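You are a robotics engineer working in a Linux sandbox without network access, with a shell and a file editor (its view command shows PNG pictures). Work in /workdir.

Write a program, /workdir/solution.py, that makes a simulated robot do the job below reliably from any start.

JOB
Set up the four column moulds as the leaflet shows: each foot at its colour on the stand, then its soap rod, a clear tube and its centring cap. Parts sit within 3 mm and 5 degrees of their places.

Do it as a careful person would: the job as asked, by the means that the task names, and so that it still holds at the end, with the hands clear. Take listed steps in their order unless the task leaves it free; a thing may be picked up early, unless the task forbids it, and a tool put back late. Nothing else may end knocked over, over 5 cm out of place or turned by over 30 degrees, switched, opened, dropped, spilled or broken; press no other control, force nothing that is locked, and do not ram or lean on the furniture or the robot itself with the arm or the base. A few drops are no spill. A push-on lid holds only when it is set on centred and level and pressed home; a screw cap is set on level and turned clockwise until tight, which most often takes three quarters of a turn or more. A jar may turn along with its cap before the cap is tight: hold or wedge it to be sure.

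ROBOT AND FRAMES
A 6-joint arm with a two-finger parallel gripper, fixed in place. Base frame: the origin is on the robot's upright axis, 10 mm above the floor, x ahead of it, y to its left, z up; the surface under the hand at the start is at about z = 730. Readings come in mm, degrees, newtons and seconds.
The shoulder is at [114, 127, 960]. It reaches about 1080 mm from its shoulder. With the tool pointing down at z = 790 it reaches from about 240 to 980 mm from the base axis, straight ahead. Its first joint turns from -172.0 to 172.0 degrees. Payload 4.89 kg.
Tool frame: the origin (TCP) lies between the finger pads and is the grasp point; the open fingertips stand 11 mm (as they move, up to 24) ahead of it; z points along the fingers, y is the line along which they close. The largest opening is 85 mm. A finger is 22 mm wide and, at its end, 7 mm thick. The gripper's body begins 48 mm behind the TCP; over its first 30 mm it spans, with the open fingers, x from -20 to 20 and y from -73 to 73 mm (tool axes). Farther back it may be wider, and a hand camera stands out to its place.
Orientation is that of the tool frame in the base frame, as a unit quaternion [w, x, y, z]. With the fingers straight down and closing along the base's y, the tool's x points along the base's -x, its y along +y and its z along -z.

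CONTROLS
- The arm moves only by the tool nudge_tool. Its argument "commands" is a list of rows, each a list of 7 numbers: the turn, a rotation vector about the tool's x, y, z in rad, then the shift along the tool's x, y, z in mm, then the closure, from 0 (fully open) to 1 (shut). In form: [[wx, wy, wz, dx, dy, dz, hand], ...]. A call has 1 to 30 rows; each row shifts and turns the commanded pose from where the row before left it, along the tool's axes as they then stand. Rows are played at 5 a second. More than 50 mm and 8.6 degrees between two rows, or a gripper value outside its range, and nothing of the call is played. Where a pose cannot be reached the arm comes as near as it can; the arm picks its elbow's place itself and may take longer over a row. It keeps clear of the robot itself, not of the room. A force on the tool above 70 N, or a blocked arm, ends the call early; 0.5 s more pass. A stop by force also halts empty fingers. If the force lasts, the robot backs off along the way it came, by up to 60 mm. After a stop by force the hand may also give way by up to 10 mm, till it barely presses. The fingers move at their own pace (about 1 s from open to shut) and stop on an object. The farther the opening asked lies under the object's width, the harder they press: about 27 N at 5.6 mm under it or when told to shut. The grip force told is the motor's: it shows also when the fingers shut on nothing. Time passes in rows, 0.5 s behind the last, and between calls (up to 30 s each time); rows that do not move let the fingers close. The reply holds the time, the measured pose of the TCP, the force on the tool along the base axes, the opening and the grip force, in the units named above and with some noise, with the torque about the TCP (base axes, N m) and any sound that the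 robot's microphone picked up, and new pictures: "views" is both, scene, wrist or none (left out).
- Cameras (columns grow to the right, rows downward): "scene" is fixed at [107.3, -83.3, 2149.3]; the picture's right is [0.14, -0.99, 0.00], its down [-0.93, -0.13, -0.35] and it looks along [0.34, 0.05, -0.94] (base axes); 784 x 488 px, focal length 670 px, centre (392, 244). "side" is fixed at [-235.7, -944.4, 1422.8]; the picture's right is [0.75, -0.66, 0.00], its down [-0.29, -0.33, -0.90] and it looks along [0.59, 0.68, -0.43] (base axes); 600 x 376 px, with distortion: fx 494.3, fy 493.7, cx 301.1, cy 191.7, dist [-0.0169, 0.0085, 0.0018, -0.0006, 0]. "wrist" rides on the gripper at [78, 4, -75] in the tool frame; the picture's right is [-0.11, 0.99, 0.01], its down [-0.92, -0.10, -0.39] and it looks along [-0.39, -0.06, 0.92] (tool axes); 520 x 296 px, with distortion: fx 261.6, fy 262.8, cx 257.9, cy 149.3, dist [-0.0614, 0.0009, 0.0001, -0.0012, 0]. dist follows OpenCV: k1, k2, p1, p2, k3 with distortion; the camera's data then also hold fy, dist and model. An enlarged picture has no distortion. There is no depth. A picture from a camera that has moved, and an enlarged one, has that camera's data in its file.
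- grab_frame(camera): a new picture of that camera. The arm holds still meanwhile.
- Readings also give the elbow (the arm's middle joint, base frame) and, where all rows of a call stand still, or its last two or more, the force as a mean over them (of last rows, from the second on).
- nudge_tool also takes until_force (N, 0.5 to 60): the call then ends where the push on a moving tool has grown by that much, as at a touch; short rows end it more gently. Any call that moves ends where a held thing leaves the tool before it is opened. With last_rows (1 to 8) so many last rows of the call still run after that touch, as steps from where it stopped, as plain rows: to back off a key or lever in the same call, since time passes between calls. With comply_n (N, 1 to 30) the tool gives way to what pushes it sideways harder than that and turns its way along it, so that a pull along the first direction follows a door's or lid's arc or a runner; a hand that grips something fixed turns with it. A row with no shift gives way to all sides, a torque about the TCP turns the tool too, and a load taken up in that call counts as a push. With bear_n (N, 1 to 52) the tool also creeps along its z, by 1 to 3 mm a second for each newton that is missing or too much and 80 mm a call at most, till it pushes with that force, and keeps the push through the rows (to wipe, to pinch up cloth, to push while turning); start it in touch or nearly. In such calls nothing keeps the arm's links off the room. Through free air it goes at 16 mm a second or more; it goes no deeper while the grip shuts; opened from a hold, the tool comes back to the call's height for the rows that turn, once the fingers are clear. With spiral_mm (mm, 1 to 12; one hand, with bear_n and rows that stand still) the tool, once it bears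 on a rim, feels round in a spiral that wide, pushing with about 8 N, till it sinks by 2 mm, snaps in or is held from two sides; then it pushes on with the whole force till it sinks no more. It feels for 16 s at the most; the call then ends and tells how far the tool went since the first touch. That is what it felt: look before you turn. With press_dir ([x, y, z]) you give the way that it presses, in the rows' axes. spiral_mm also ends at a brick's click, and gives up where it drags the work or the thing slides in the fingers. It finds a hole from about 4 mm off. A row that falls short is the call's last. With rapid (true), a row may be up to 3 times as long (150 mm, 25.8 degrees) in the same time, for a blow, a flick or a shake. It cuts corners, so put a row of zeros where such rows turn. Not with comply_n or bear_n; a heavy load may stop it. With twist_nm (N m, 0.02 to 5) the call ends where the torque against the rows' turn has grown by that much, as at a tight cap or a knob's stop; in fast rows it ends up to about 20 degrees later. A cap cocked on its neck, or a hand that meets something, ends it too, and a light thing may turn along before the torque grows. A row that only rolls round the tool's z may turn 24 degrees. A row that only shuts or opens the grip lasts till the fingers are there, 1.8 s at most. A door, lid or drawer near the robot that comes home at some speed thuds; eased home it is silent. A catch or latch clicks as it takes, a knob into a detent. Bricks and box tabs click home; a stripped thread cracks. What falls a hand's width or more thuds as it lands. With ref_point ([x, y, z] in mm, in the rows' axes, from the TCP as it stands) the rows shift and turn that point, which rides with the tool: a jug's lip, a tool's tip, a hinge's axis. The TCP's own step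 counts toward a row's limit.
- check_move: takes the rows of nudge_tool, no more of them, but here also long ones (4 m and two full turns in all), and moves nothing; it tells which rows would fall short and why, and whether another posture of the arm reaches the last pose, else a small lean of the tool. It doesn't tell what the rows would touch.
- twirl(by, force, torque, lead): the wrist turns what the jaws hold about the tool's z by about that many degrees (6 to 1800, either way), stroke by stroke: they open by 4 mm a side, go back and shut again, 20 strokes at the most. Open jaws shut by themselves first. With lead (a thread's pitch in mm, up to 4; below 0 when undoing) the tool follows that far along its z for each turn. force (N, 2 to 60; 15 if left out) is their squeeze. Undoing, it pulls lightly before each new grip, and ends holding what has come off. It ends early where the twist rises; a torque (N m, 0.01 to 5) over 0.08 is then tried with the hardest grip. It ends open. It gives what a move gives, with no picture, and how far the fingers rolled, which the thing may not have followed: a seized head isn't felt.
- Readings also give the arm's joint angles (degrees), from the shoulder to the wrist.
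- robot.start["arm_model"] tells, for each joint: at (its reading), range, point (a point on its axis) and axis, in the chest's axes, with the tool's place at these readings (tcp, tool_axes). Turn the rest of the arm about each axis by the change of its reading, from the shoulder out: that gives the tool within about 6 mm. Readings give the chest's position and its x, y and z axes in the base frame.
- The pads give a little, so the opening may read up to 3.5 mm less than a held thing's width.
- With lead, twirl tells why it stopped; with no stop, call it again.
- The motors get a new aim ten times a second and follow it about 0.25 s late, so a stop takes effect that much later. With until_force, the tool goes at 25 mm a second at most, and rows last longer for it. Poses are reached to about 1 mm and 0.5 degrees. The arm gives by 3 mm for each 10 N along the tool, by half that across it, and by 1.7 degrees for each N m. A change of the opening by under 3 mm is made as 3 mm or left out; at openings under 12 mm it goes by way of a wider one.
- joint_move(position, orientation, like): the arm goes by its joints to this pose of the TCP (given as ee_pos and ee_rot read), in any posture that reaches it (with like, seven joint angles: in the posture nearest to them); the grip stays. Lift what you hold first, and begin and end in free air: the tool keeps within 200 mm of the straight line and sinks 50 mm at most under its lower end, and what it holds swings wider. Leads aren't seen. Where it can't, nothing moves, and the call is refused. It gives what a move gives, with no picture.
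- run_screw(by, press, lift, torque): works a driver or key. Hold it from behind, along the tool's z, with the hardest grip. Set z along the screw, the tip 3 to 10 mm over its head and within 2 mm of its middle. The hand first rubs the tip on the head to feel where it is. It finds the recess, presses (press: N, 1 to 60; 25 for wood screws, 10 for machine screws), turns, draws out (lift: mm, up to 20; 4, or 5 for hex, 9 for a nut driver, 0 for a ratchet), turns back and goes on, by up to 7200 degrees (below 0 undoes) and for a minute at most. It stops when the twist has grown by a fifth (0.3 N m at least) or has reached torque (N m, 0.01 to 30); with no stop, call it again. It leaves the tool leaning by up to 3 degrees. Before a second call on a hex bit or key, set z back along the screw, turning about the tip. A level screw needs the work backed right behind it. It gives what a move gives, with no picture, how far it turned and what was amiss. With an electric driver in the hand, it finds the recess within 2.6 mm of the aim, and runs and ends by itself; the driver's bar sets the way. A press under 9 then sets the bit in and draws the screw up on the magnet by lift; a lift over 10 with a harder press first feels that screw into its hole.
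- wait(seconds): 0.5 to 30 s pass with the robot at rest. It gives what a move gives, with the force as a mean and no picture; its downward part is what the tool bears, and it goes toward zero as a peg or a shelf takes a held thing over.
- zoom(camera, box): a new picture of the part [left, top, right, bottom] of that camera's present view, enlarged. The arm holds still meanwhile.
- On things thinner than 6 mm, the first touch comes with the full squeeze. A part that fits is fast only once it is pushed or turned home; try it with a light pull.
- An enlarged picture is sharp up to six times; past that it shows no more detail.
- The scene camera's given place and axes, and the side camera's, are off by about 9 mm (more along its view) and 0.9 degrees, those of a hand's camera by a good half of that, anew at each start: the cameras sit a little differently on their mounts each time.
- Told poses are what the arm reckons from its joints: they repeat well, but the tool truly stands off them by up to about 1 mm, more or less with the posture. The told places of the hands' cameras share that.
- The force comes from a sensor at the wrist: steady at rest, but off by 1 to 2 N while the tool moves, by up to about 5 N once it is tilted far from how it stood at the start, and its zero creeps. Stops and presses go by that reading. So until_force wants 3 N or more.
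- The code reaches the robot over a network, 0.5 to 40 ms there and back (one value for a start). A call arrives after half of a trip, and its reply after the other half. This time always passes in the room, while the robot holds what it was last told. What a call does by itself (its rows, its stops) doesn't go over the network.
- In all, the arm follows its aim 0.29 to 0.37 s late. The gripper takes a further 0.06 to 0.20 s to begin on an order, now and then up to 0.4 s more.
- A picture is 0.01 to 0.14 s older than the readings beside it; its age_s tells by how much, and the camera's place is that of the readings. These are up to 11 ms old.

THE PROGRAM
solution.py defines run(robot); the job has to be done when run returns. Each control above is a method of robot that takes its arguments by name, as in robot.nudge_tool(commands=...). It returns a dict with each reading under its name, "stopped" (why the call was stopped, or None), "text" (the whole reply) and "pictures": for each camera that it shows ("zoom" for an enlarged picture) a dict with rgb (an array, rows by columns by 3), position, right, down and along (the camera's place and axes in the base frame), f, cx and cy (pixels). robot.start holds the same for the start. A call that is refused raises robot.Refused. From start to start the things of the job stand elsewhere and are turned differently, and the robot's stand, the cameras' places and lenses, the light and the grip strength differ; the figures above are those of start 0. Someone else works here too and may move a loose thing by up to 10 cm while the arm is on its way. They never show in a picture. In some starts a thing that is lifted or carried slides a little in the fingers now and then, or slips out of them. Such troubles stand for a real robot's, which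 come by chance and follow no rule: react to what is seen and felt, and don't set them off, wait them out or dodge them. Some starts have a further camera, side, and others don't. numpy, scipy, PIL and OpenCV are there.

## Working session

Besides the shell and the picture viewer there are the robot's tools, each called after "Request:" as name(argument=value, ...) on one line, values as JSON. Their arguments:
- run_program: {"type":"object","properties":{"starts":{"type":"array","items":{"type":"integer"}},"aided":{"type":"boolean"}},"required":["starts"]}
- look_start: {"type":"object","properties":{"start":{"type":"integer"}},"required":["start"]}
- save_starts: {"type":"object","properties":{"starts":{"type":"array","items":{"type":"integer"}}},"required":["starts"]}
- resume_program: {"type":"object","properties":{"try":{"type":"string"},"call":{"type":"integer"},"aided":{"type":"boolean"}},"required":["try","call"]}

Start 0 reads:
clock: 0.0
ee_pos: [568.8, -72.9, 1017.2]
ee_rot: [0.0, 0.001, 1.0, 0.0]
wrist_force: [0.0, 0.0, 0.0]
moment: [0.0, 0.0, 0.0]
gripper_width: 85.3
grasp_force: 0.1
joint angles: [-23.2, 3.4, 0.0, 105.2, 108.6, 90.0, -23.2]
elbow: [86.0, -3.1, 1384.0]
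chest position: [0.1, 0.3, 960.1]
chest axes: [[1.0, 0.0, 0.0], [0.0, 1.0, 0.0], [0.0, 0.0, 1.0]]
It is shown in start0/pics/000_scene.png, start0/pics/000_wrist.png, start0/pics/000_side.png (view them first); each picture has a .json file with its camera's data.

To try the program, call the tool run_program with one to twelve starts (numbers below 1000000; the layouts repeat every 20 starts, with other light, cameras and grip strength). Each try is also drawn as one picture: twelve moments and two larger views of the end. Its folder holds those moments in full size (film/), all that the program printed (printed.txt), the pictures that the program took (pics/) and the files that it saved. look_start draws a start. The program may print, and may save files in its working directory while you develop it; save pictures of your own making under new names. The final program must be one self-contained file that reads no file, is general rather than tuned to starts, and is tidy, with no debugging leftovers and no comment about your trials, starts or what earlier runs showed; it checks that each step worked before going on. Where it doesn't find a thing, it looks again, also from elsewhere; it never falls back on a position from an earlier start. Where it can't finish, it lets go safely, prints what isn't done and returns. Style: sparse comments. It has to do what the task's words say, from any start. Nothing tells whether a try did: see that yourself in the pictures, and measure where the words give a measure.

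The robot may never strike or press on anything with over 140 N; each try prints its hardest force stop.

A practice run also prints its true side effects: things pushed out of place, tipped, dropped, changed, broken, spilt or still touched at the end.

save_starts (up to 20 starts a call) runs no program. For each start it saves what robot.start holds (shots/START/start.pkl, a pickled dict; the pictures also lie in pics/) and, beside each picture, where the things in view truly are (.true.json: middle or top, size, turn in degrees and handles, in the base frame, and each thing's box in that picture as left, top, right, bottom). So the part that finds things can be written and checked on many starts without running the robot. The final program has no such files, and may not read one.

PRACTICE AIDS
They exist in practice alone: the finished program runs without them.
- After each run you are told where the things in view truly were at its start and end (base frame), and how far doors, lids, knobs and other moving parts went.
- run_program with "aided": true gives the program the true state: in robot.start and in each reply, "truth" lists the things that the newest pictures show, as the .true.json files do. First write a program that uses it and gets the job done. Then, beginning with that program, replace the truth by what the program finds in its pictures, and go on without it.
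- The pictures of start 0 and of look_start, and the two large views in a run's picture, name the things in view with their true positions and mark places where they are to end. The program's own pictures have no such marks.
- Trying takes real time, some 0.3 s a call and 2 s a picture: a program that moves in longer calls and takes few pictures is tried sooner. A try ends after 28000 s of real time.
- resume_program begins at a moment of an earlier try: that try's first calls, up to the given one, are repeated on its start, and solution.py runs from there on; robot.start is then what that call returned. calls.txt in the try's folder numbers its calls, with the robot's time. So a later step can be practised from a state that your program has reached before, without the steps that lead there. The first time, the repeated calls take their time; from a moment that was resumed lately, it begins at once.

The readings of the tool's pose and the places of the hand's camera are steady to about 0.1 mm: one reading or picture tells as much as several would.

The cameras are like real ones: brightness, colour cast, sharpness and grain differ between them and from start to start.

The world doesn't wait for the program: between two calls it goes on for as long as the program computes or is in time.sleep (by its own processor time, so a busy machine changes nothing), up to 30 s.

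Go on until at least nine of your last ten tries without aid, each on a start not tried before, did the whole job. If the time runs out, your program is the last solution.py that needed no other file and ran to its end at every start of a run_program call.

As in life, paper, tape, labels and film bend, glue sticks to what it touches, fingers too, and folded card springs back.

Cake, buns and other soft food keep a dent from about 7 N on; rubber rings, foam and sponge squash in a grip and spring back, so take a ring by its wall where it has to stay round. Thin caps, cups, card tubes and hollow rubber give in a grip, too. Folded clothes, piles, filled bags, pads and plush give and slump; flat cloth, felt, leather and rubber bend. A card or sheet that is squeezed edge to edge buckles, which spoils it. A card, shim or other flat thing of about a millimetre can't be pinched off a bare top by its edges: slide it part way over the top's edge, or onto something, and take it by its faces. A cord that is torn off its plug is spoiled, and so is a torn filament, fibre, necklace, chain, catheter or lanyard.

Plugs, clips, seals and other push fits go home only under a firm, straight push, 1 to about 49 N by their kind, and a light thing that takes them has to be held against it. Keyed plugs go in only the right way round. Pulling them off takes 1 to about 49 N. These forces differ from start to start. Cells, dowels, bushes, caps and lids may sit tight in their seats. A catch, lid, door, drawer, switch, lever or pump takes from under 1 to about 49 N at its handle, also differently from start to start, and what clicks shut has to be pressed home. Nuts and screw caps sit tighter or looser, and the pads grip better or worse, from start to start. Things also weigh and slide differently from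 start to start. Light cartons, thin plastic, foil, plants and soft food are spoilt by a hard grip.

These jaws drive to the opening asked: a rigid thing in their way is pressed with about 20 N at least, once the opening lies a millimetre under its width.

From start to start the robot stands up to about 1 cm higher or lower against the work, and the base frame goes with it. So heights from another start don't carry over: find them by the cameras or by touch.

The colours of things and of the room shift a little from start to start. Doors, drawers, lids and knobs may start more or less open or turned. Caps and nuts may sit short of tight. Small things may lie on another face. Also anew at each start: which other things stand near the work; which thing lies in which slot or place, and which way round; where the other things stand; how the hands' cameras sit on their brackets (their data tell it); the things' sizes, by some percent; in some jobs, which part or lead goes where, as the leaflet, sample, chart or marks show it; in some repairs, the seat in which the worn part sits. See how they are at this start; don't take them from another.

```bash
cd /workdir; ls -laR . | head -50; for f in start0/pics/*.json; do echo $f; cat $f; echo; done; nproc; python3 -c "import cv2, scipy, numpy; print(cv2.__version__, scipy.__version__, numpy.__version__)"
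```

```text
.:
total 16
drwxr-xr-x  4 agent agent 4096 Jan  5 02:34 .
drwxr-xr-x 22 root  root  4096 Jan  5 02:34 ..
drwxr-xr-x  2 agent agent 4096 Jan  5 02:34 pics
drwxr-xr-x  3 agent agent 4096 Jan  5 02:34 start0

./pics:
total 8
drwxr-xr-x 2 agent agent 4096 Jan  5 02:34 .
drwxr-xr-x 4 agent agent 4096 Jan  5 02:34 ..

./start0:
total 12
drwxr-xr-x 3 agent agent 4096 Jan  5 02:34 .
drwxr-xr-x 4 agent agent 4096 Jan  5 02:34 ..
drwxr-xr-x 2 agent agent 4096 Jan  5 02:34 pics

./start0/pics:
total 1168
drwxr-xr-x 2 agent agent   4096 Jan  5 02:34 .
drwxr-xr-x 3 agent agent   4096 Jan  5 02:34 ..
-rw-r--r-- 1 agent agent    194 Jan  1  1970 000_scene.json
-rw-r--r-- 1 agent agent 574667 Jan  1  1970 000_scene.png
-rw-r--r-- 1 agent agent    276 Jan  1  1970 000_side.json
-rw-r--r-- 1 agent agent 338489 Jan  1  1970 000_side.png
-rw-r--r-- 1 agent agent    276 Jan  1  1970 000_wrist.json
-rw-r--r-- 1 agent agent 254624 Jan  1  1970 000_wrist.png
start0/pics/000_scene.json
{"position": [107.3, -83.3, 2149.3], "right": [0.138, -0.9904, 0.0], "down": [-0.9291, -0.1295, -0.3465], "along": [0.3432, 0.0478, -0.938], "f": 670.4, "cx": 392.0, "cy": 244.0, "age_s": 0.093}
start0/pics/000_side.json
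{"position": [-235.7, -944.4, 1422.8], "right": [0.7546, -0.6562, 0.0], "down": [-0.2854, -0.3282, -0.9004], "along": [0.5909, 0.6794, -0.435], "f": 494.3, "cx": 301.1, "cy": 191.7, "fy": 493.7, "dist": [-0.0169, 0.0085, 0.0018, -0.0006, 0], "model": "radial", "age_s": 0.098}
start0/pics/000_wrist.json
{"position": [490.6, -69.4, 1092.6], "right": [0.1144, 0.9933, -0.0145], "down": [0.9155, -0.0997, 0.3897], "along": [0.3858, -0.0579, -0.9208], "f": 261.6, "cx": 257.9, "cy": 149.3, "fy": 262.8, "dist": [-0.0614, 0.0009, 0.0001, -0.0012, 0], "model": "radial", "age_s": 0.09}
2
4.12.0 1.16.1 2.3.5
```

View /workdir/start0/pics/000_scene.png

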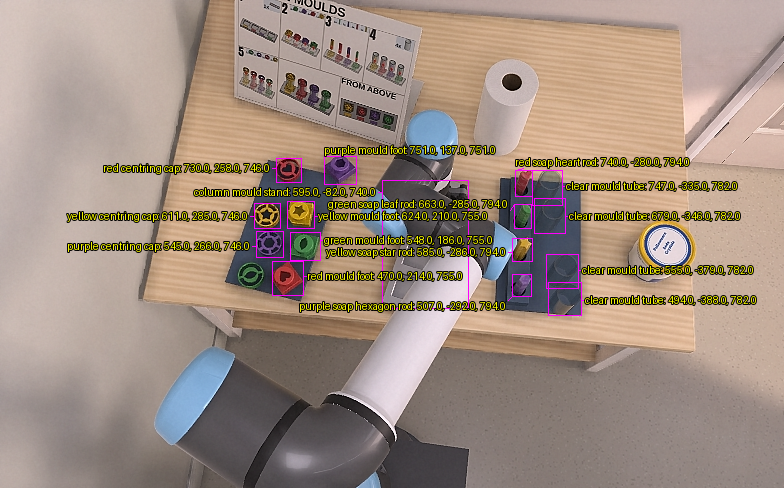

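View /workdir/start0/pics/000_wrist.png

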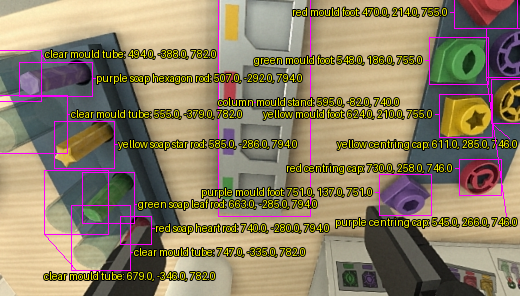

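View /workdir/start0/pics/000_side.png

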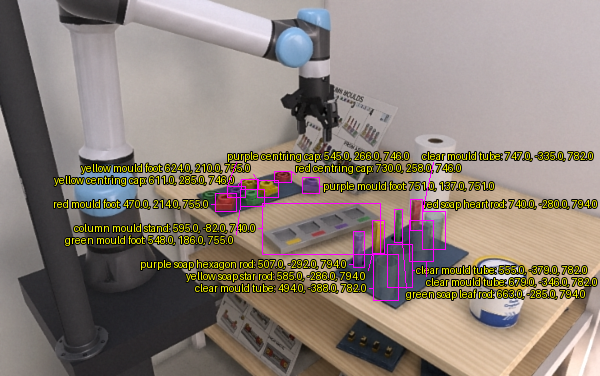

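Request:
save_starts(starts=[0,1,2,3,4,5,6,7,8,9,10,11,12,13,14,15,16,17,18,19])

```text
shots/0: start.pkl, pics/000_scene.true.json, pics/000_wrist.true.json, pics/000_side.true.json
shots/1: start.pkl, pics/000_scene.true.json, pics/000_wrist.true.json, pics/000_side.true.json
shots/2: start.pkl, pics/000_scene.true.json, pics/000_wrist.true.json, pics/000_side.true.json
shots/3: start.pkl, pics/000_scene.true.json, pics/000_wrist.true.json, pics/000_side.true.json
shots/4: start.pkl, pics/000_scene.true.json, pics/000_wrist.true.json, pics/000_side.true.json
shots/5: start.pkl, pics/000_scene.true.json, pics/000_wrist.true.json, pics/000_side.true.json
shots/6: start.pkl, pics/000_scene.true.json, pics/000_wrist.true.json, pics/000_side.true.json
shots/7: start.pkl, pics/000_scene.true.json, pics/000_wrist.true.json, pics/000_side.true.json
shots/8: start.pkl, pics/000_scene.true.json, pics/000_wrist.true.json, pics/000_side.true.json
shots/9: start.pkl, pics/000_scene.true.json, pics/000_wrist.true.json, pics/000_side.true.json
shots/10: start.pkl, pics/000_scene.true.json, pics/000_wrist.true.json, pics/000_side.true.json
shots/11: start.pkl, pics/000_scene.true.json, pics/000_wrist.true.json, pics/000_side.true.json
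shots/12: start.pkl, pics/000_scene.true.json, pics/000_wrist.true.json, pics/000_side.true.json
shots/13: start.pkl, pics/000_scene.true.json, pics/000_wrist.true.json, pics/000_side.true.json
shots/14: start.pkl, pics/000_scene.true.json, pics/000_wrist.true.json, pics/000_side.true.json
shots/15: start.pkl, pics/000_scene.true.json, pics/000_wrist.true.json, pics/000_side.true.json
shots/16: start.pkl, pics/000_scene.true.json, pics/000_wrist.true.json, pics/000_side.true.json
shots/17: start.pkl, pics/000_scene.true.json, pics/000_wrist.true.json, pics/000_side.true.json
shots/18: start.pkl, pics/000_scene.true.json, pics/000_wrist.true.json, pics/000_side.true.json
shots/19: start.pkl, pics/000_scene.true.json, pics/000_wrist.true.json, pics/000_side.true.json
```

```bash
cd /workdir; ls shots/0 shots/0/pics; cat shots/0/pics/000_scene.true.json; echo; python3 -c "
import pickle
d=pickle.load(open('shots/0/start.pkl','rb'))
for k,v in d.items():
    if k!='pictures': print(k,v)
for k,v in d['pictures'].items(): print(k,{a:b for a,b in v.items() if a!='rgb'})
"
```

```text
shots/0:
pics
start.pkl

shots/0/pics:
000_scene.json
000_scene.png
000_scene.true.json
000_side.json
000_side.png
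000_side.true.json
000_wrist.json
000_wrist.png
000_wrist.true.json
{"time_s": 0.0, "things": [{"name": "column mould stand", "centre": [595.0, -82.0, 740.0], "size": [323.0, 102.0, 21.0], "yaw": -10.0, "tilt": 0, "foot_top_z": [730.0, 751.0], "box": [382, 180, 468, 308]}, {"name": "yellow mould foot", "centre": [624.0, 210.0, 755.0], "size": [53.0, 53.0, 33.0], "yaw": 180.0, "tilt": 0, "foot_top_z": [738.0, 771.0], "box": [287, 201, 314, 228]}, {"name": "yellow soap star rod", "centre": [585.0, -286.0, 794.0], "size": [26.0, 25.0, 106.0], "yaw": 38.0, "tilt": 0, "foot_top_z": [741.0, 846.0], "box": [512, 238, 532, 261]}, {"name": "clear mould tube", "centre": [494.0, -388.0, 782.0], "size": [50.0, 50.0, 88.0], "yaw": 129.0, "tilt": 0, "foot_top_z": [738.0, 826.0], "box": [548, 282, 581, 315]}, {"name": "yellow centring cap", "centre": [611.0, 285.0, 746.0], "size": [57.0, 57.0, 16.0], "yaw": 61.0, "tilt": 0, "foot_top_z": [738.0, 754.0], "box": [254, 203, 280, 228]}, {"name": "red mould foot", "centre": [470.0, 214.0, 755.0], "size": [53.0, 53.0, 33.0], "yaw": 135.0, "tilt": 0, "foot_top_z": [738.0, 771.0], "box": [272, 261, 303, 295]}, {"name": "red soap heart rod", "centre": [740.0, -280.0, 794.0], "size": [25.0, 23.0, 106.0], "yaw": -70.0, "tilt": 0, "foot_top_z": [741.0, 846.0], "box": [515, 170, 532, 196]}, {"name": "clear mould tube", "centre": [555.0, -379.0, 782.0], "size": [50.0, 50.0, 88.0], "yaw": -84.0, "tilt": 0, "foot_top_z": [738.0, 826.0], "box": [546, 254, 578, 288]}, {"name": "red centring cap", "centre": [730.0, 258.0, 746.0], "size": [57.0, 57.0, 16.0], "yaw": -34.0, "tilt": 0, "foot_top_z": [738.0, 754.0], "box": [276, 158, 301, 182]}, {"name": "purple mould foot", "centre": [751.0, 137.0, 751.0], "size": [53.0, 53.0, 33.0], "yaw": 50.0, "tilt": 10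, "foot_top_z": [729.0, 774.0], "box": [324, 156, 356, 184]}, {"name": "purple soap hexagon rod", "centre": [507.0, -292.0, 794.0], "size": [24.0, 21.0, 106.0], "yaw": -139.0, "tilt": 0, "foot_top_z": [741.0, 846.0], "box": [512, 274, 531, 296]}, {"name": "clear mould tube", "centre": [679.0, -346.0, 782.0], "size": [50.0, 50.0, 88.0], "yaw": -101.0, "tilt": 0, "foot_top_z": [738.0, 826.0], "box": [534, 198, 565, 233]}, {"name": "purple centring cap", "centre": [545.0, 266.0, 746.0], "size": [57.0, 57.0, 16.0], "yaw": -15.0, "tilt": 0, "foot_top_z": [738.0, 754.0], "box": [256, 231, 283, 257]}, {"name": "green mould foot", "centre": [548.0, 186.0, 755.0], "size": [53.0, 53.0, 33.0], "yaw": -95.0, "tilt": 0, "foot_top_z": [738.0, 771.0], "box": [290, 232, 320, 260]}, {"name": "green soap leaf rod", "centre": [663.0, -285.0, 794.0], "size": [16.0, 27.0, 106.0], "yaw": 132.0, "tilt": 0, "foot_top_z": [741.0, 846.0], "box": [514, 204, 531, 228]}, {"name": "clear mould tube", "centre": [747.0, -335.0, 782.0], "size": [50.0, 50.0, 88.0], "yaw": -64.0, "tilt": 0, "foot_top_z": [738.0, 826.0], "box": [532, 170, 562, 205]}]}
stopped None
text clock: 0.0
ee_pos: [568.8, -72.9, 1017.2]
ee_rot: [0.0, 0.001, 1.0, 0.0]
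wrist_force: [0.0, 0.0, 0.0]
moment: [0.0, 0.0, 0.0]
gripper_width: 85.3
grasp_force: 0.1
joint angles: [-23.2, 3.4, 0.0, 105.2, 108.6, 90.0, -23.2]
elbow: [86.0, -3.1, 1384.0]
chest position: [0.1, 0.3, 960.1]
chest axes: [[1.0, 0.0, 0.0], [0.0, 1.0, 0.0], [0.0, 0.0, 1.0]]
clock 0.0
ee_pos [568.8, -72.9, 1017.2]
ee_rot [0.0, 0.001, 1.0, 0.0]
wrist_force [0.0, 0.0, 0.0]
moment [0.0, 0.0, 0.0]
gripper_width 85.3
grasp_force 0.1
joint angles [-23.2, 3.4, 0.0, 105.2, 108.6, 90.0, -23.2]
elbow [86.0, -3.1, 1384.0]
chest position [0.1, 0.3, 960.1]
chest axes [[1.0, 0.0, 0.0], [0.0, 1.0, 0.0], [0.0, 0.0, 1.0]]
arm_model {'at': [-23.25, 3.37, 0.0, 105.23, 108.55, 90.01, -23.19], 'range': [[-170.0, 170.0], [-95.0, 112.0], [0.0, 0.0], [2.0, 164.0], [-66.0, 273.0], [-170.0, 170.0], [-175.0, 175.0]], 'point': [[60.0, 0.0, 0.0], [114.5, 126.8, 0.0], [114.5, 126.8, 0.0], [85.7, -3.4, 424.3], [427.1, -150.1, 299.3], [477.2, -33.4, 299.3], [569.0, -72.8, 199.2]], 'axis': [[0.0, 0.0, 1.0], [0.3947, 0.9188, 0.0], [0.0, 0.0, 0.0], [0.3947, 0.9188, 0.0], [-0.3947, -0.9188, 0.0], [-0.9188, 0.3947, 0.0008], [-0.0008, 0.0001, -1.0]], 'slides': [False, False, False, False, False, False, False], 'tcp': [568.9, -72.8, 57.1], 'tool_axes': [[-1.0, 0.001, 0.0008], [0.001, 1.0, 0.0001], [-0.0008, 0.0001, -1.0]]}
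scene {'position': array([ 107.3,  -83.3, 2149.3]), 'right': array([ 0.138 , -0.9904,  0.    ]), 'down': array([-0.9291, -0.1295, -0.3465]), 'along': array([ 0.3432,  0.0478, -0.938 ]), 'f': 670.4, 'cx': 392.0, 'cy': 244.0, 'age_s': 0.093}
wrist {'position': array([ 490.6,  -69.4, 1092.6]), 'right': array([ 0.1144,  0.9933, -0.0145]), 'down': array([ 0.9155, -0.0997,  0.3897]), 'along': array([ 0.3858, -0.0579, -0.9208]), 'f': 261.6, 'cx': 257.9, 'cy': 149.3, 'fy': 262.8, 'dist': array([-0.0614,  0.0009,  0.0001, -0.0012,  0.    ]), 'model': 'radial', 'age_s': 0.09}
side {'position': array([-235.7, -944.4, 1422.8]), 'right': array([ 0.7546, -0.6562,  0.    ]), 'down': array([-0.2854, -0.3282, -0.9004]), 'along': array([ 0.5909,  0.6794, -0.435 ]), 'f': 494.3, 'cx': 301.1, 'cy': 191.7, 'fy': 493.7, 'dist': array([-0.0169,  0.0085,  0.0018, -0.0006,  0.    ]), 'model': 'radial', 'age_s': 0.098}
```

View /workdir/shots/0/pics/000_scene.png

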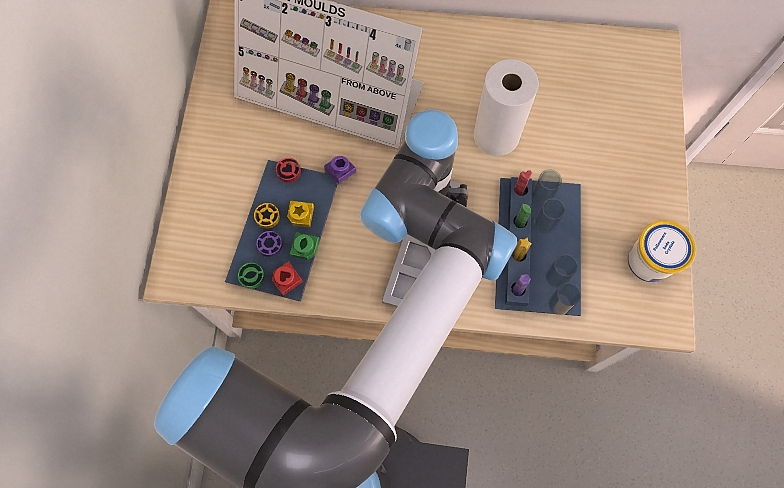

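```bash
cd /workdir; mkdir -p my; python3 -c "
import cv2,numpy as np
for k in range(0,20,4):
    ims=[cv2.imread(f'shots/{i}/pics/000_scene.png') for i in range(k,k+4)]
    cv2.imwrite(f'my/m{k}.png',np.vstack([np.hstack(ims[:2]),np.hstack(ims[2:])]))
"
python3 -c "
import json,pickle
for i in range(20):
    d=pickle.load(open(f'shots/{i}/start.pkl','rb'))
    print('==',i,d['ee_pos'],d['ee_rot'],list(d['pictures']), d['pictures']['scene']['position'],d['pictures']['scene']['f'],d['pictures']['wrist']['f'],d['pictures']['wrist']['position']-d['ee_pos'])
    th={}
    for c in d['pictures']:
        for t in json.load(open(f'shots/{i}/pics/000_{c}.true.json'))['things']:
            th[(t['name'],tuple(t['centre']))]=t
    if i<4:
      for k in sorted(th):
        t=th[k]; print('  ',t['name'],t['centre'],t['size'],t['yaw'],t['tilt'],t['foot_top_z'],[a for a in t if a not in('name','centre','size','yaw','tilt','foot_top_z','box')])
    else:
      print(len(th),[(t['name'],t['tilt']) for t in th.values() if t['tilt']], [(t['centre'],t['size'],t['yaw']) for t in th.values() if 'stand' in t['name']])
"
```

```text
== 0 [568.8, -72.9, 1017.2] [0.0, 0.001, 1.0, 0.0] ['scene', 'wrist', 'side'] [ 107.3  -83.3 2149.3] 670.4 261.6 [-78.2   3.5  75.4]
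   clear mould tube [494.0, -388.0, 782.0] [50.0, 50.0, 88.0] 129.0 0 [738.0, 826.0] []
   clear mould tube [555.0, -379.0, 782.0] [50.0, 50.0, 88.0] -84.0 0 [738.0, 826.0] []
   clear mould tube [679.0, -346.0, 782.0] [50.0, 50.0, 88.0] -101.0 0 [738.0, 826.0] []
   clear mould tube [747.0, -335.0, 782.0] [50.0, 50.0, 88.0] -64.0 0 [738.0, 826.0] []
   column mould stand [595.0, -82.0, 740.0] [323.0, 102.0, 21.0] -10.0 0 [730.0, 751.0] []
   green mould foot [548.0, 186.0, 755.0] [53.0, 53.0, 33.0] -95.0 0 [738.0, 771.0] []
   green soap leaf rod [663.0, -285.0, 794.0] [16.0, 27.0, 106.0] 132.0 0 [741.0, 846.0] []
   purple centring cap [545.0, 266.0, 746.0] [57.0, 57.0, 16.0] -15.0 0 [738.0, 754.0] []
   purple mould foot [751.0, 137.0, 751.0] [53.0, 53.0, 33.0] 50.0 10 [729.0, 774.0] []
   purple soap hexagon rod [507.0, -292.0, 794.0] [24.0, 21.0, 106.0] -139.0 0 [741.0, 846.0] []
   red centring cap [730.0, 258.0, 746.0] [57.0, 57.0, 16.0] -34.0 0 [738.0, 754.0] []
   red mould foot [470.0, 214.0, 755.0] [53.0, 53.0, 33.0] 135.0 0 [738.0, 771.0] []
   red soap heart rod [740.0, -280.0, 794.0] [25.0, 23.0, 106.0] -70.0 0 [741.0, 846.0] []
   yellow centring cap [611.0, 285.0, 746.0] [57.0, 57.0, 16.0] 61.0 0 [738.0, 754.0] []
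   yellow mould foot [624.0, 210.0, 755.0] [53.0, 53.0, 33.0] 180.0 0 [738.0, 771.0] []
   yellow soap star rod [585.0, -286.0, 794.0] [26.0, 25.0, 106.0] 38.0 0 [741.0, 846.0] []
== 1 [507.7, 241.8, 1019.4] [-0.001, 0.0, 1.0, 0.0] ['scene', 'wrist', 'side'] [ 396.4 -221.6 1865.3] 394.0 241.2 [-79.8  -2.2  79.1]
   clear mould tube [473.0, -508.0, 790.0] [50.0, 50.0, 87.0] 160.0 0 [746.0, 833.0] []
   clear mould tube [552.0, -479.0, 790.0] [50.0, 50.0, 87.0] -17.0 0 [746.0, 833.0] []
   clear mould tube [652.0, -483.0, 790.0] [50.0, 50.0, 87.0] -143.0 0 [746.0, 833.0] []
   clear mould tube [742.0, -458.0, 790.0] [50.0, 50.0, 87.0] -143.0 0 [746.0, 833.0] []
   column mould stand [653.0, -156.0, 748.0] [321.0, 101.0, 20.0] 156.0 0 [738.0, 758.0] []
   green mould foot [493.0, 121.0, 762.0] [52.0, 52.0, 33.0] 91.0 0 [746.0, 779.0] []
   green soap leaf rod [645.0, -385.0, 801.0] [16.0, 27.0, 105.0] -121.0 0 [749.0, 854.0] []
   purple centring cap [614.0, 197.0, 754.0] [56.0, 56.0, 16.0] -143.0 0 [746.0, 761.0] []
   purple mould foot [584.0, 136.0, 762.0] [52.0, 52.0, 33.0] 76.0 0 [746.0, 779.0] []
   purple soap hexagon rod [489.0, -384.0, 801.0] [24.0, 21.0, 105.0] -177.0 0 [749.0, 854.0] []
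   red centring cap [793.0, 182.0, 754.0] [56.0, 56.0, 16.0] -167.0 0 [746.0, 761.0] []
   red mould foot [741.0, 93.0, 762.0] [52.0, 52.0, 33.0] -128.0 0 [746.0, 779.0] []
   red soap heart rod [720.0, -384.0, 801.0] [25.0, 23.0, 105.0] -76.0 0 [749.0, 854.0] []
   yellow centring cap [497.0, 236.0, 754.0] [56.0, 56.0, 16.0] -111.0 0 [746.0, 761.0] []
   yellow mould foot [655.0, 79.0, 762.0] [52.0, 52.0, 33.0] -64.0 0 [746.0, 779.0] []
   yellow soap star rod [568.0, -384.0, 801.0] [26.0, 25.0, 105.0] -77.0 0 [749.0, 854.0] []
== 2 [456.4, -88.3, 1045.5] [0.001, 0.0, 1.0, -0.001] ['scene', 'wrist', 'side'] [ 821.8  -71.6 1869.8] 549.9 279.0 [-85.4  -6.1  79.6]
   clear mould tube [351.0, -431.0, 775.0] [48.0, 48.0, 85.0] -110.0 0 [732.0, 817.0] []
   clear mould tube [500.0, -382.0, 782.0] [48.0, 48.0, 85.0] -136.0 0 [740.0, 825.0] []
   clear mould tube [574.0, -390.0, 782.0] [48.0, 48.0, 85.0] 171.0 0 [740.0, 825.0] []
   clear mould tube [721.0, -471.0, 756.0] [48.0, 48.0, 85.0] 52.0 90 [722.0, 789.0] []
   column mould stand [593.0, -86.0, 742.0] [312.0, 98.0, 20.0] 85.0 0 [732.0, 752.0] []
   green mould foot [522.0, 216.0, 756.0] [51.0, 51.0, 32.0] 158.0 0 [740.0, 772.0] []
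   green soap leaf rod [579.0, -308.0, 794.0] [15.0, 26.0, 102.0] -48.0 0 [743.0, 845.0] []
   purple centring cap [697.0, 327.0, 748.0] [55.0, 55.0, 15.0] -100.0 0 [740.0, 755.0] []
   purple mould foot [601.0, 215.0, 756.0] [51.0, 51.0, 32.0] 81.0 0 [740.0, 772.0] []
   purple soap hexagon rod [429.0, -294.0, 794.0] [24.0, 20.0, 102.0] -157.0 0 [743.0, 845.0] []
   red centring cap [515.0, 291.0, 748.0] [55.0, 55.0, 15.0] -22.0 0 [740.0, 755.0] []
   red mould foot [383.0, 128.0, 748.0] [51.0, 51.0, 32.0] 88.0 0 [732.0, 764.0] []
   red soap heart rod [655.0, -317.0, 794.0] [25.0, 22.0, 102.0] -32.0 0 [743.0, 845.0] []
   yellow centring cap [429.0, 281.0, 748.0] [55.0, 55.0, 15.0] -3.0 0 [740.0, 755.0] []
   yellow mould foot [681.0, 243.0, 756.0] [51.0, 51.0, 32.0] -142.0 0 [740.0, 772.0] []
   yellow soap star rod [505.0, -300.0, 794.0] [25.0, 24.0, 102.0] -25.0 0 [743.0, 845.0] []
== 3 [559.8, 20.8, 1028.5] [0.0, 0.0, 1.0, 0.0] ['scene', 'wrist', 'side'] [ 409.6  108.1 1850.9] 556.9 227.8 [-78.4   4.   81.5]
   clear mould tube [519.0, -548.0, 793.0] [48.0, 48.0, 85.0] 140.0 12 [744.0, 842.0] []
   clear mould tube [623.0, -502.0, 797.0] [48.0, 48.0, 85.0] 13.0 0 [754.0, 839.0] []
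   clear mould tube [715.0, -550.0, 797.0] [48.0, 48.0, 85.0] 16.0 0 [754.0, 839.0] []
   clear mould tube [762.0, -502.0, 797.0] [48.0, 48.0, 85.0] 158.0 0 [754.0, 839.0] []
   column mould stand [630.0, -149.0, 756.0] [313.0, 99.0, 20.0] -87.0 0 [746.0, 766.0] []
   green mould foot [709.0, 103.0, 770.0] [51.0, 51.0, 32.0] -136.0 0 [754.0, 786.0] []
   green soap leaf rod [705.0, -425.0, 808.0] [15.0, 27.0, 103.0] -106.0 0 [757.0, 859.0] []
   purple centring cap [809.0, 226.0, 761.0] [55.0, 55.0, 15.0] -132.0 0 [754.0, 769.0] []
   purple mould foot [819.0, -20.0, 762.0] [51.0, 51.0, 32.0] 41.0 0 [746.0, 778.0] []
   purple soap hexagon rod [556.0, -395.0, 808.0] [24.0, 21.0, 103.0] 77.0 0 [757.0, 859.0] []
   red centring cap [553.0, 186.0, 761.0] [55.0, 55.0, 15.0] -74.0 0 [754.0, 769.0] []
   red mould foot [525.0, 98.0, 770.0] [51.0, 51.0, 32.0] -145.0 0 [754.0, 786.0] []
   red soap heart rod [779.0, -440.0, 808.0] [25.0, 22.0, 103.0] -51.0 0 [757.0, 859.0] []
   yellow centring cap [738.0, 198.0, 761.0] [55.0, 55.0, 15.0] 44.0 0 [754.0, 769.0] []
   yellow mould foot [625.0, 117.0, 770.0] [51.0, 51.0, 32.0] -25.0 0 [754.0, 786.0] []
   yellow soap star rod [629.0, -409.0, 808.0] [25.0, 24.0, 103.0] 160.0 0 [757.0, 859.0] []
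== 4 [527.2, 313.9, 1076.4] [0.0, -0.001, 1.0, 0.0] ['scene', 'wrist', 'side'] [ 293.1 -228.9 1843.9] 391.0 281.5 [-81.1  -6.9  76.2]
16 [] [([626.0, -129.0, 740.0], [309.0, 97.0, 20.0], -13.0)]
== 5 [473.5, -92.2, 1033.8] [0.001, -0.002, 1.0, -0.001] ['scene', 'wrist', 'side'] [ 315.4  -68.8 1892.2] 390.2 265.7 [-78.7  -6.2  78.3]
16 [] [([475.0, -34.0, 758.0], [310.0, 98.0, 20.0], -48.0)]
== 6 [437.1, -84.0, 1017.4] [-0.001, -0.001, 1.0, 0.001] ['scene', 'wrist', 'side'] [ 360.4   16.4 1894.8] 489.8 243.9 [-81.3  -6.   77.3]
16 [('red centring cap', 10)] [([489.0, 30.0, 756.0], [317.0, 100.0, 20.0], 116.0)]
== 7 [579.3, -145.4, 1001.4] [0.0, 0.0, 1.0, 0.0] ['scene', 'wrist', 'side'] [ 179.1  -96.8 1886.3] 590.0 236.0 [-85.5   1.1  80.4]
16 [('clear mould tube', 12), ('red mould foot', 10), ('red centring cap', 9)] [([637.0, -178.0, 748.0], [314.0, 99.0, 20.0], -2.0)]
== 8 [287.2, -468.3, 1004.7] [0.0, 0.0, 1.0, 0.0] ['scene', 'wrist', 'side'] [ 296.2   58.4 1884.5] 647.1 236.3 [-80.5  -2.5  79.6]
16 [('red centring cap', 9)] [([481.0, -247.0, 755.0], [330.0, 104.0, 21.0], 162.0)]
== 9 [528.9, 244.1, 1043.3] [0.001, 0.0, 1.0, 0.003] ['scene', 'wrist', 'side'] [ 528.8 -345.7 1829.2] 489.5 218.4 [-86.1   1.2  81.1]
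16 [] [([637.0, -9.0, 752.0], [306.0, 97.0, 19.0], -3.0)]
== 10 [346.0, -480.3, 1001.6] [0.001, 0.0, 1.0, 0.0] ['scene', 'wrist', 'side'] [ 470.4 -216.4 1882.8] 433.6 261.0 [-85.6  -5.6  81.3]
16 [] [([612.0, -137.0, 753.0], [320.0, 101.0, 20.0], -6.0)]
== 11 [329.4, -540.7, 1061.9] [0.0, 0.0, 1.0, 0.0] ['scene', 'wrist', 'side'] [ 335.7 -399.5 1853.8] 492.5 245.7 [-85.1  -4.2  77.4]
16 [] [([663.0, -128.0, 743.0], [322.0, 101.0, 20.0], 60.0)]
== 12 [624.7, -144.6, 996.5] [0.0, 0.0, 1.0, 0.0] ['scene', 'wrist', 'side'] [ 121.8 -228.4 2191.8] 648.0 235.1 [-79.8   4.7  79. ]
16 [('red mould foot', 14)] [([627.0, -99.0, 760.0], [330.0, 104.0, 21.0], 10.0)]
== 13 [425.7, -268.9, 1056.3] [0.0, 0.0, 1.0, 0.0] ['scene', 'wrist', 'side'] [ 285.  -153.3 1933. ] 510.5 286.6 [-82.8  -2.3  80.4]
16 [('red centring cap', 8)] [([562.0, -114.0, 759.0], [325.0, 102.0, 21.0], -30.0)]
== 14 [433.3, -353.4, 1003.4] [0.0, 0.0, 1.0, 0.0] ['scene', 'wrist', 'side'] [ 257.7  167.5 1882.9] 525.5 249.0 [-84.2  -4.8  81.2]
16 [('red centring cap', 4)] [([555.0, 2.0, 743.0], [327.0, 103.0, 21.0], -92.0)]
== 15 [247.1, -567.5, 1094.6] [0.0, -0.001, 1.0, 0.001] ['scene', 'wrist', 'side'] [ 541.9 -201.8 1887.1] 572.0 239.1 [-75.4   0.3  76.2]
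16 [] [([490.0, -258.0, 754.0], [314.0, 99.0, 20.0], 167.0)]
== 16 [582.5, -85.1, 1056.9] [0.0, 0.0, 1.0, 0.0] ['scene', 'wrist', 'side'] [ 223.1 -138.2 2165.5] 670.4 256.8 [-81.9  -5.6  80.1]
16 [('yellow centring cap', 12)] [([587.0, -134.0, 740.0], [307.0, 97.0, 20.0], -69.0)]
== 17 [558.3, 47.9, 1074.0] [0.0, -0.001, 1.0, 0.0] ['scene', 'wrist', 'side'] [ 290.9  207.6 2241.7] 670.4 237.3 [-79.6  -2.2  78.2]
16 [('red centring cap', 12)] [([632.0, -145.0, 749.0], [314.0, 99.0, 20.0], 100.0)]
== 18 [399.2, -395.8, 1003.4] [0.001, -0.002, 1.0, 0.0] ['scene', 'wrist', 'side'] [ 541.3   75.7 1946.6] 508.4 218.8 [-75.   -3.3  76.4]
16 [('clear mould tube', 10)] [([666.0, -23.0, 756.0], [313.0, 99.0, 20.0], -179.0)]
== 19 [426.7, -408.9, 1016.9] [0.0, 0.0, 1.0, 0.0] ['scene', 'wrist', 'side'] [ 292.9   70.2 1883.2] 497.5 265.5 [-82.3   1.5  80.5]
16 [] [([590.0, -150.0, 742.0], [317.0, 100.0, 20.0], -7.0)]
```

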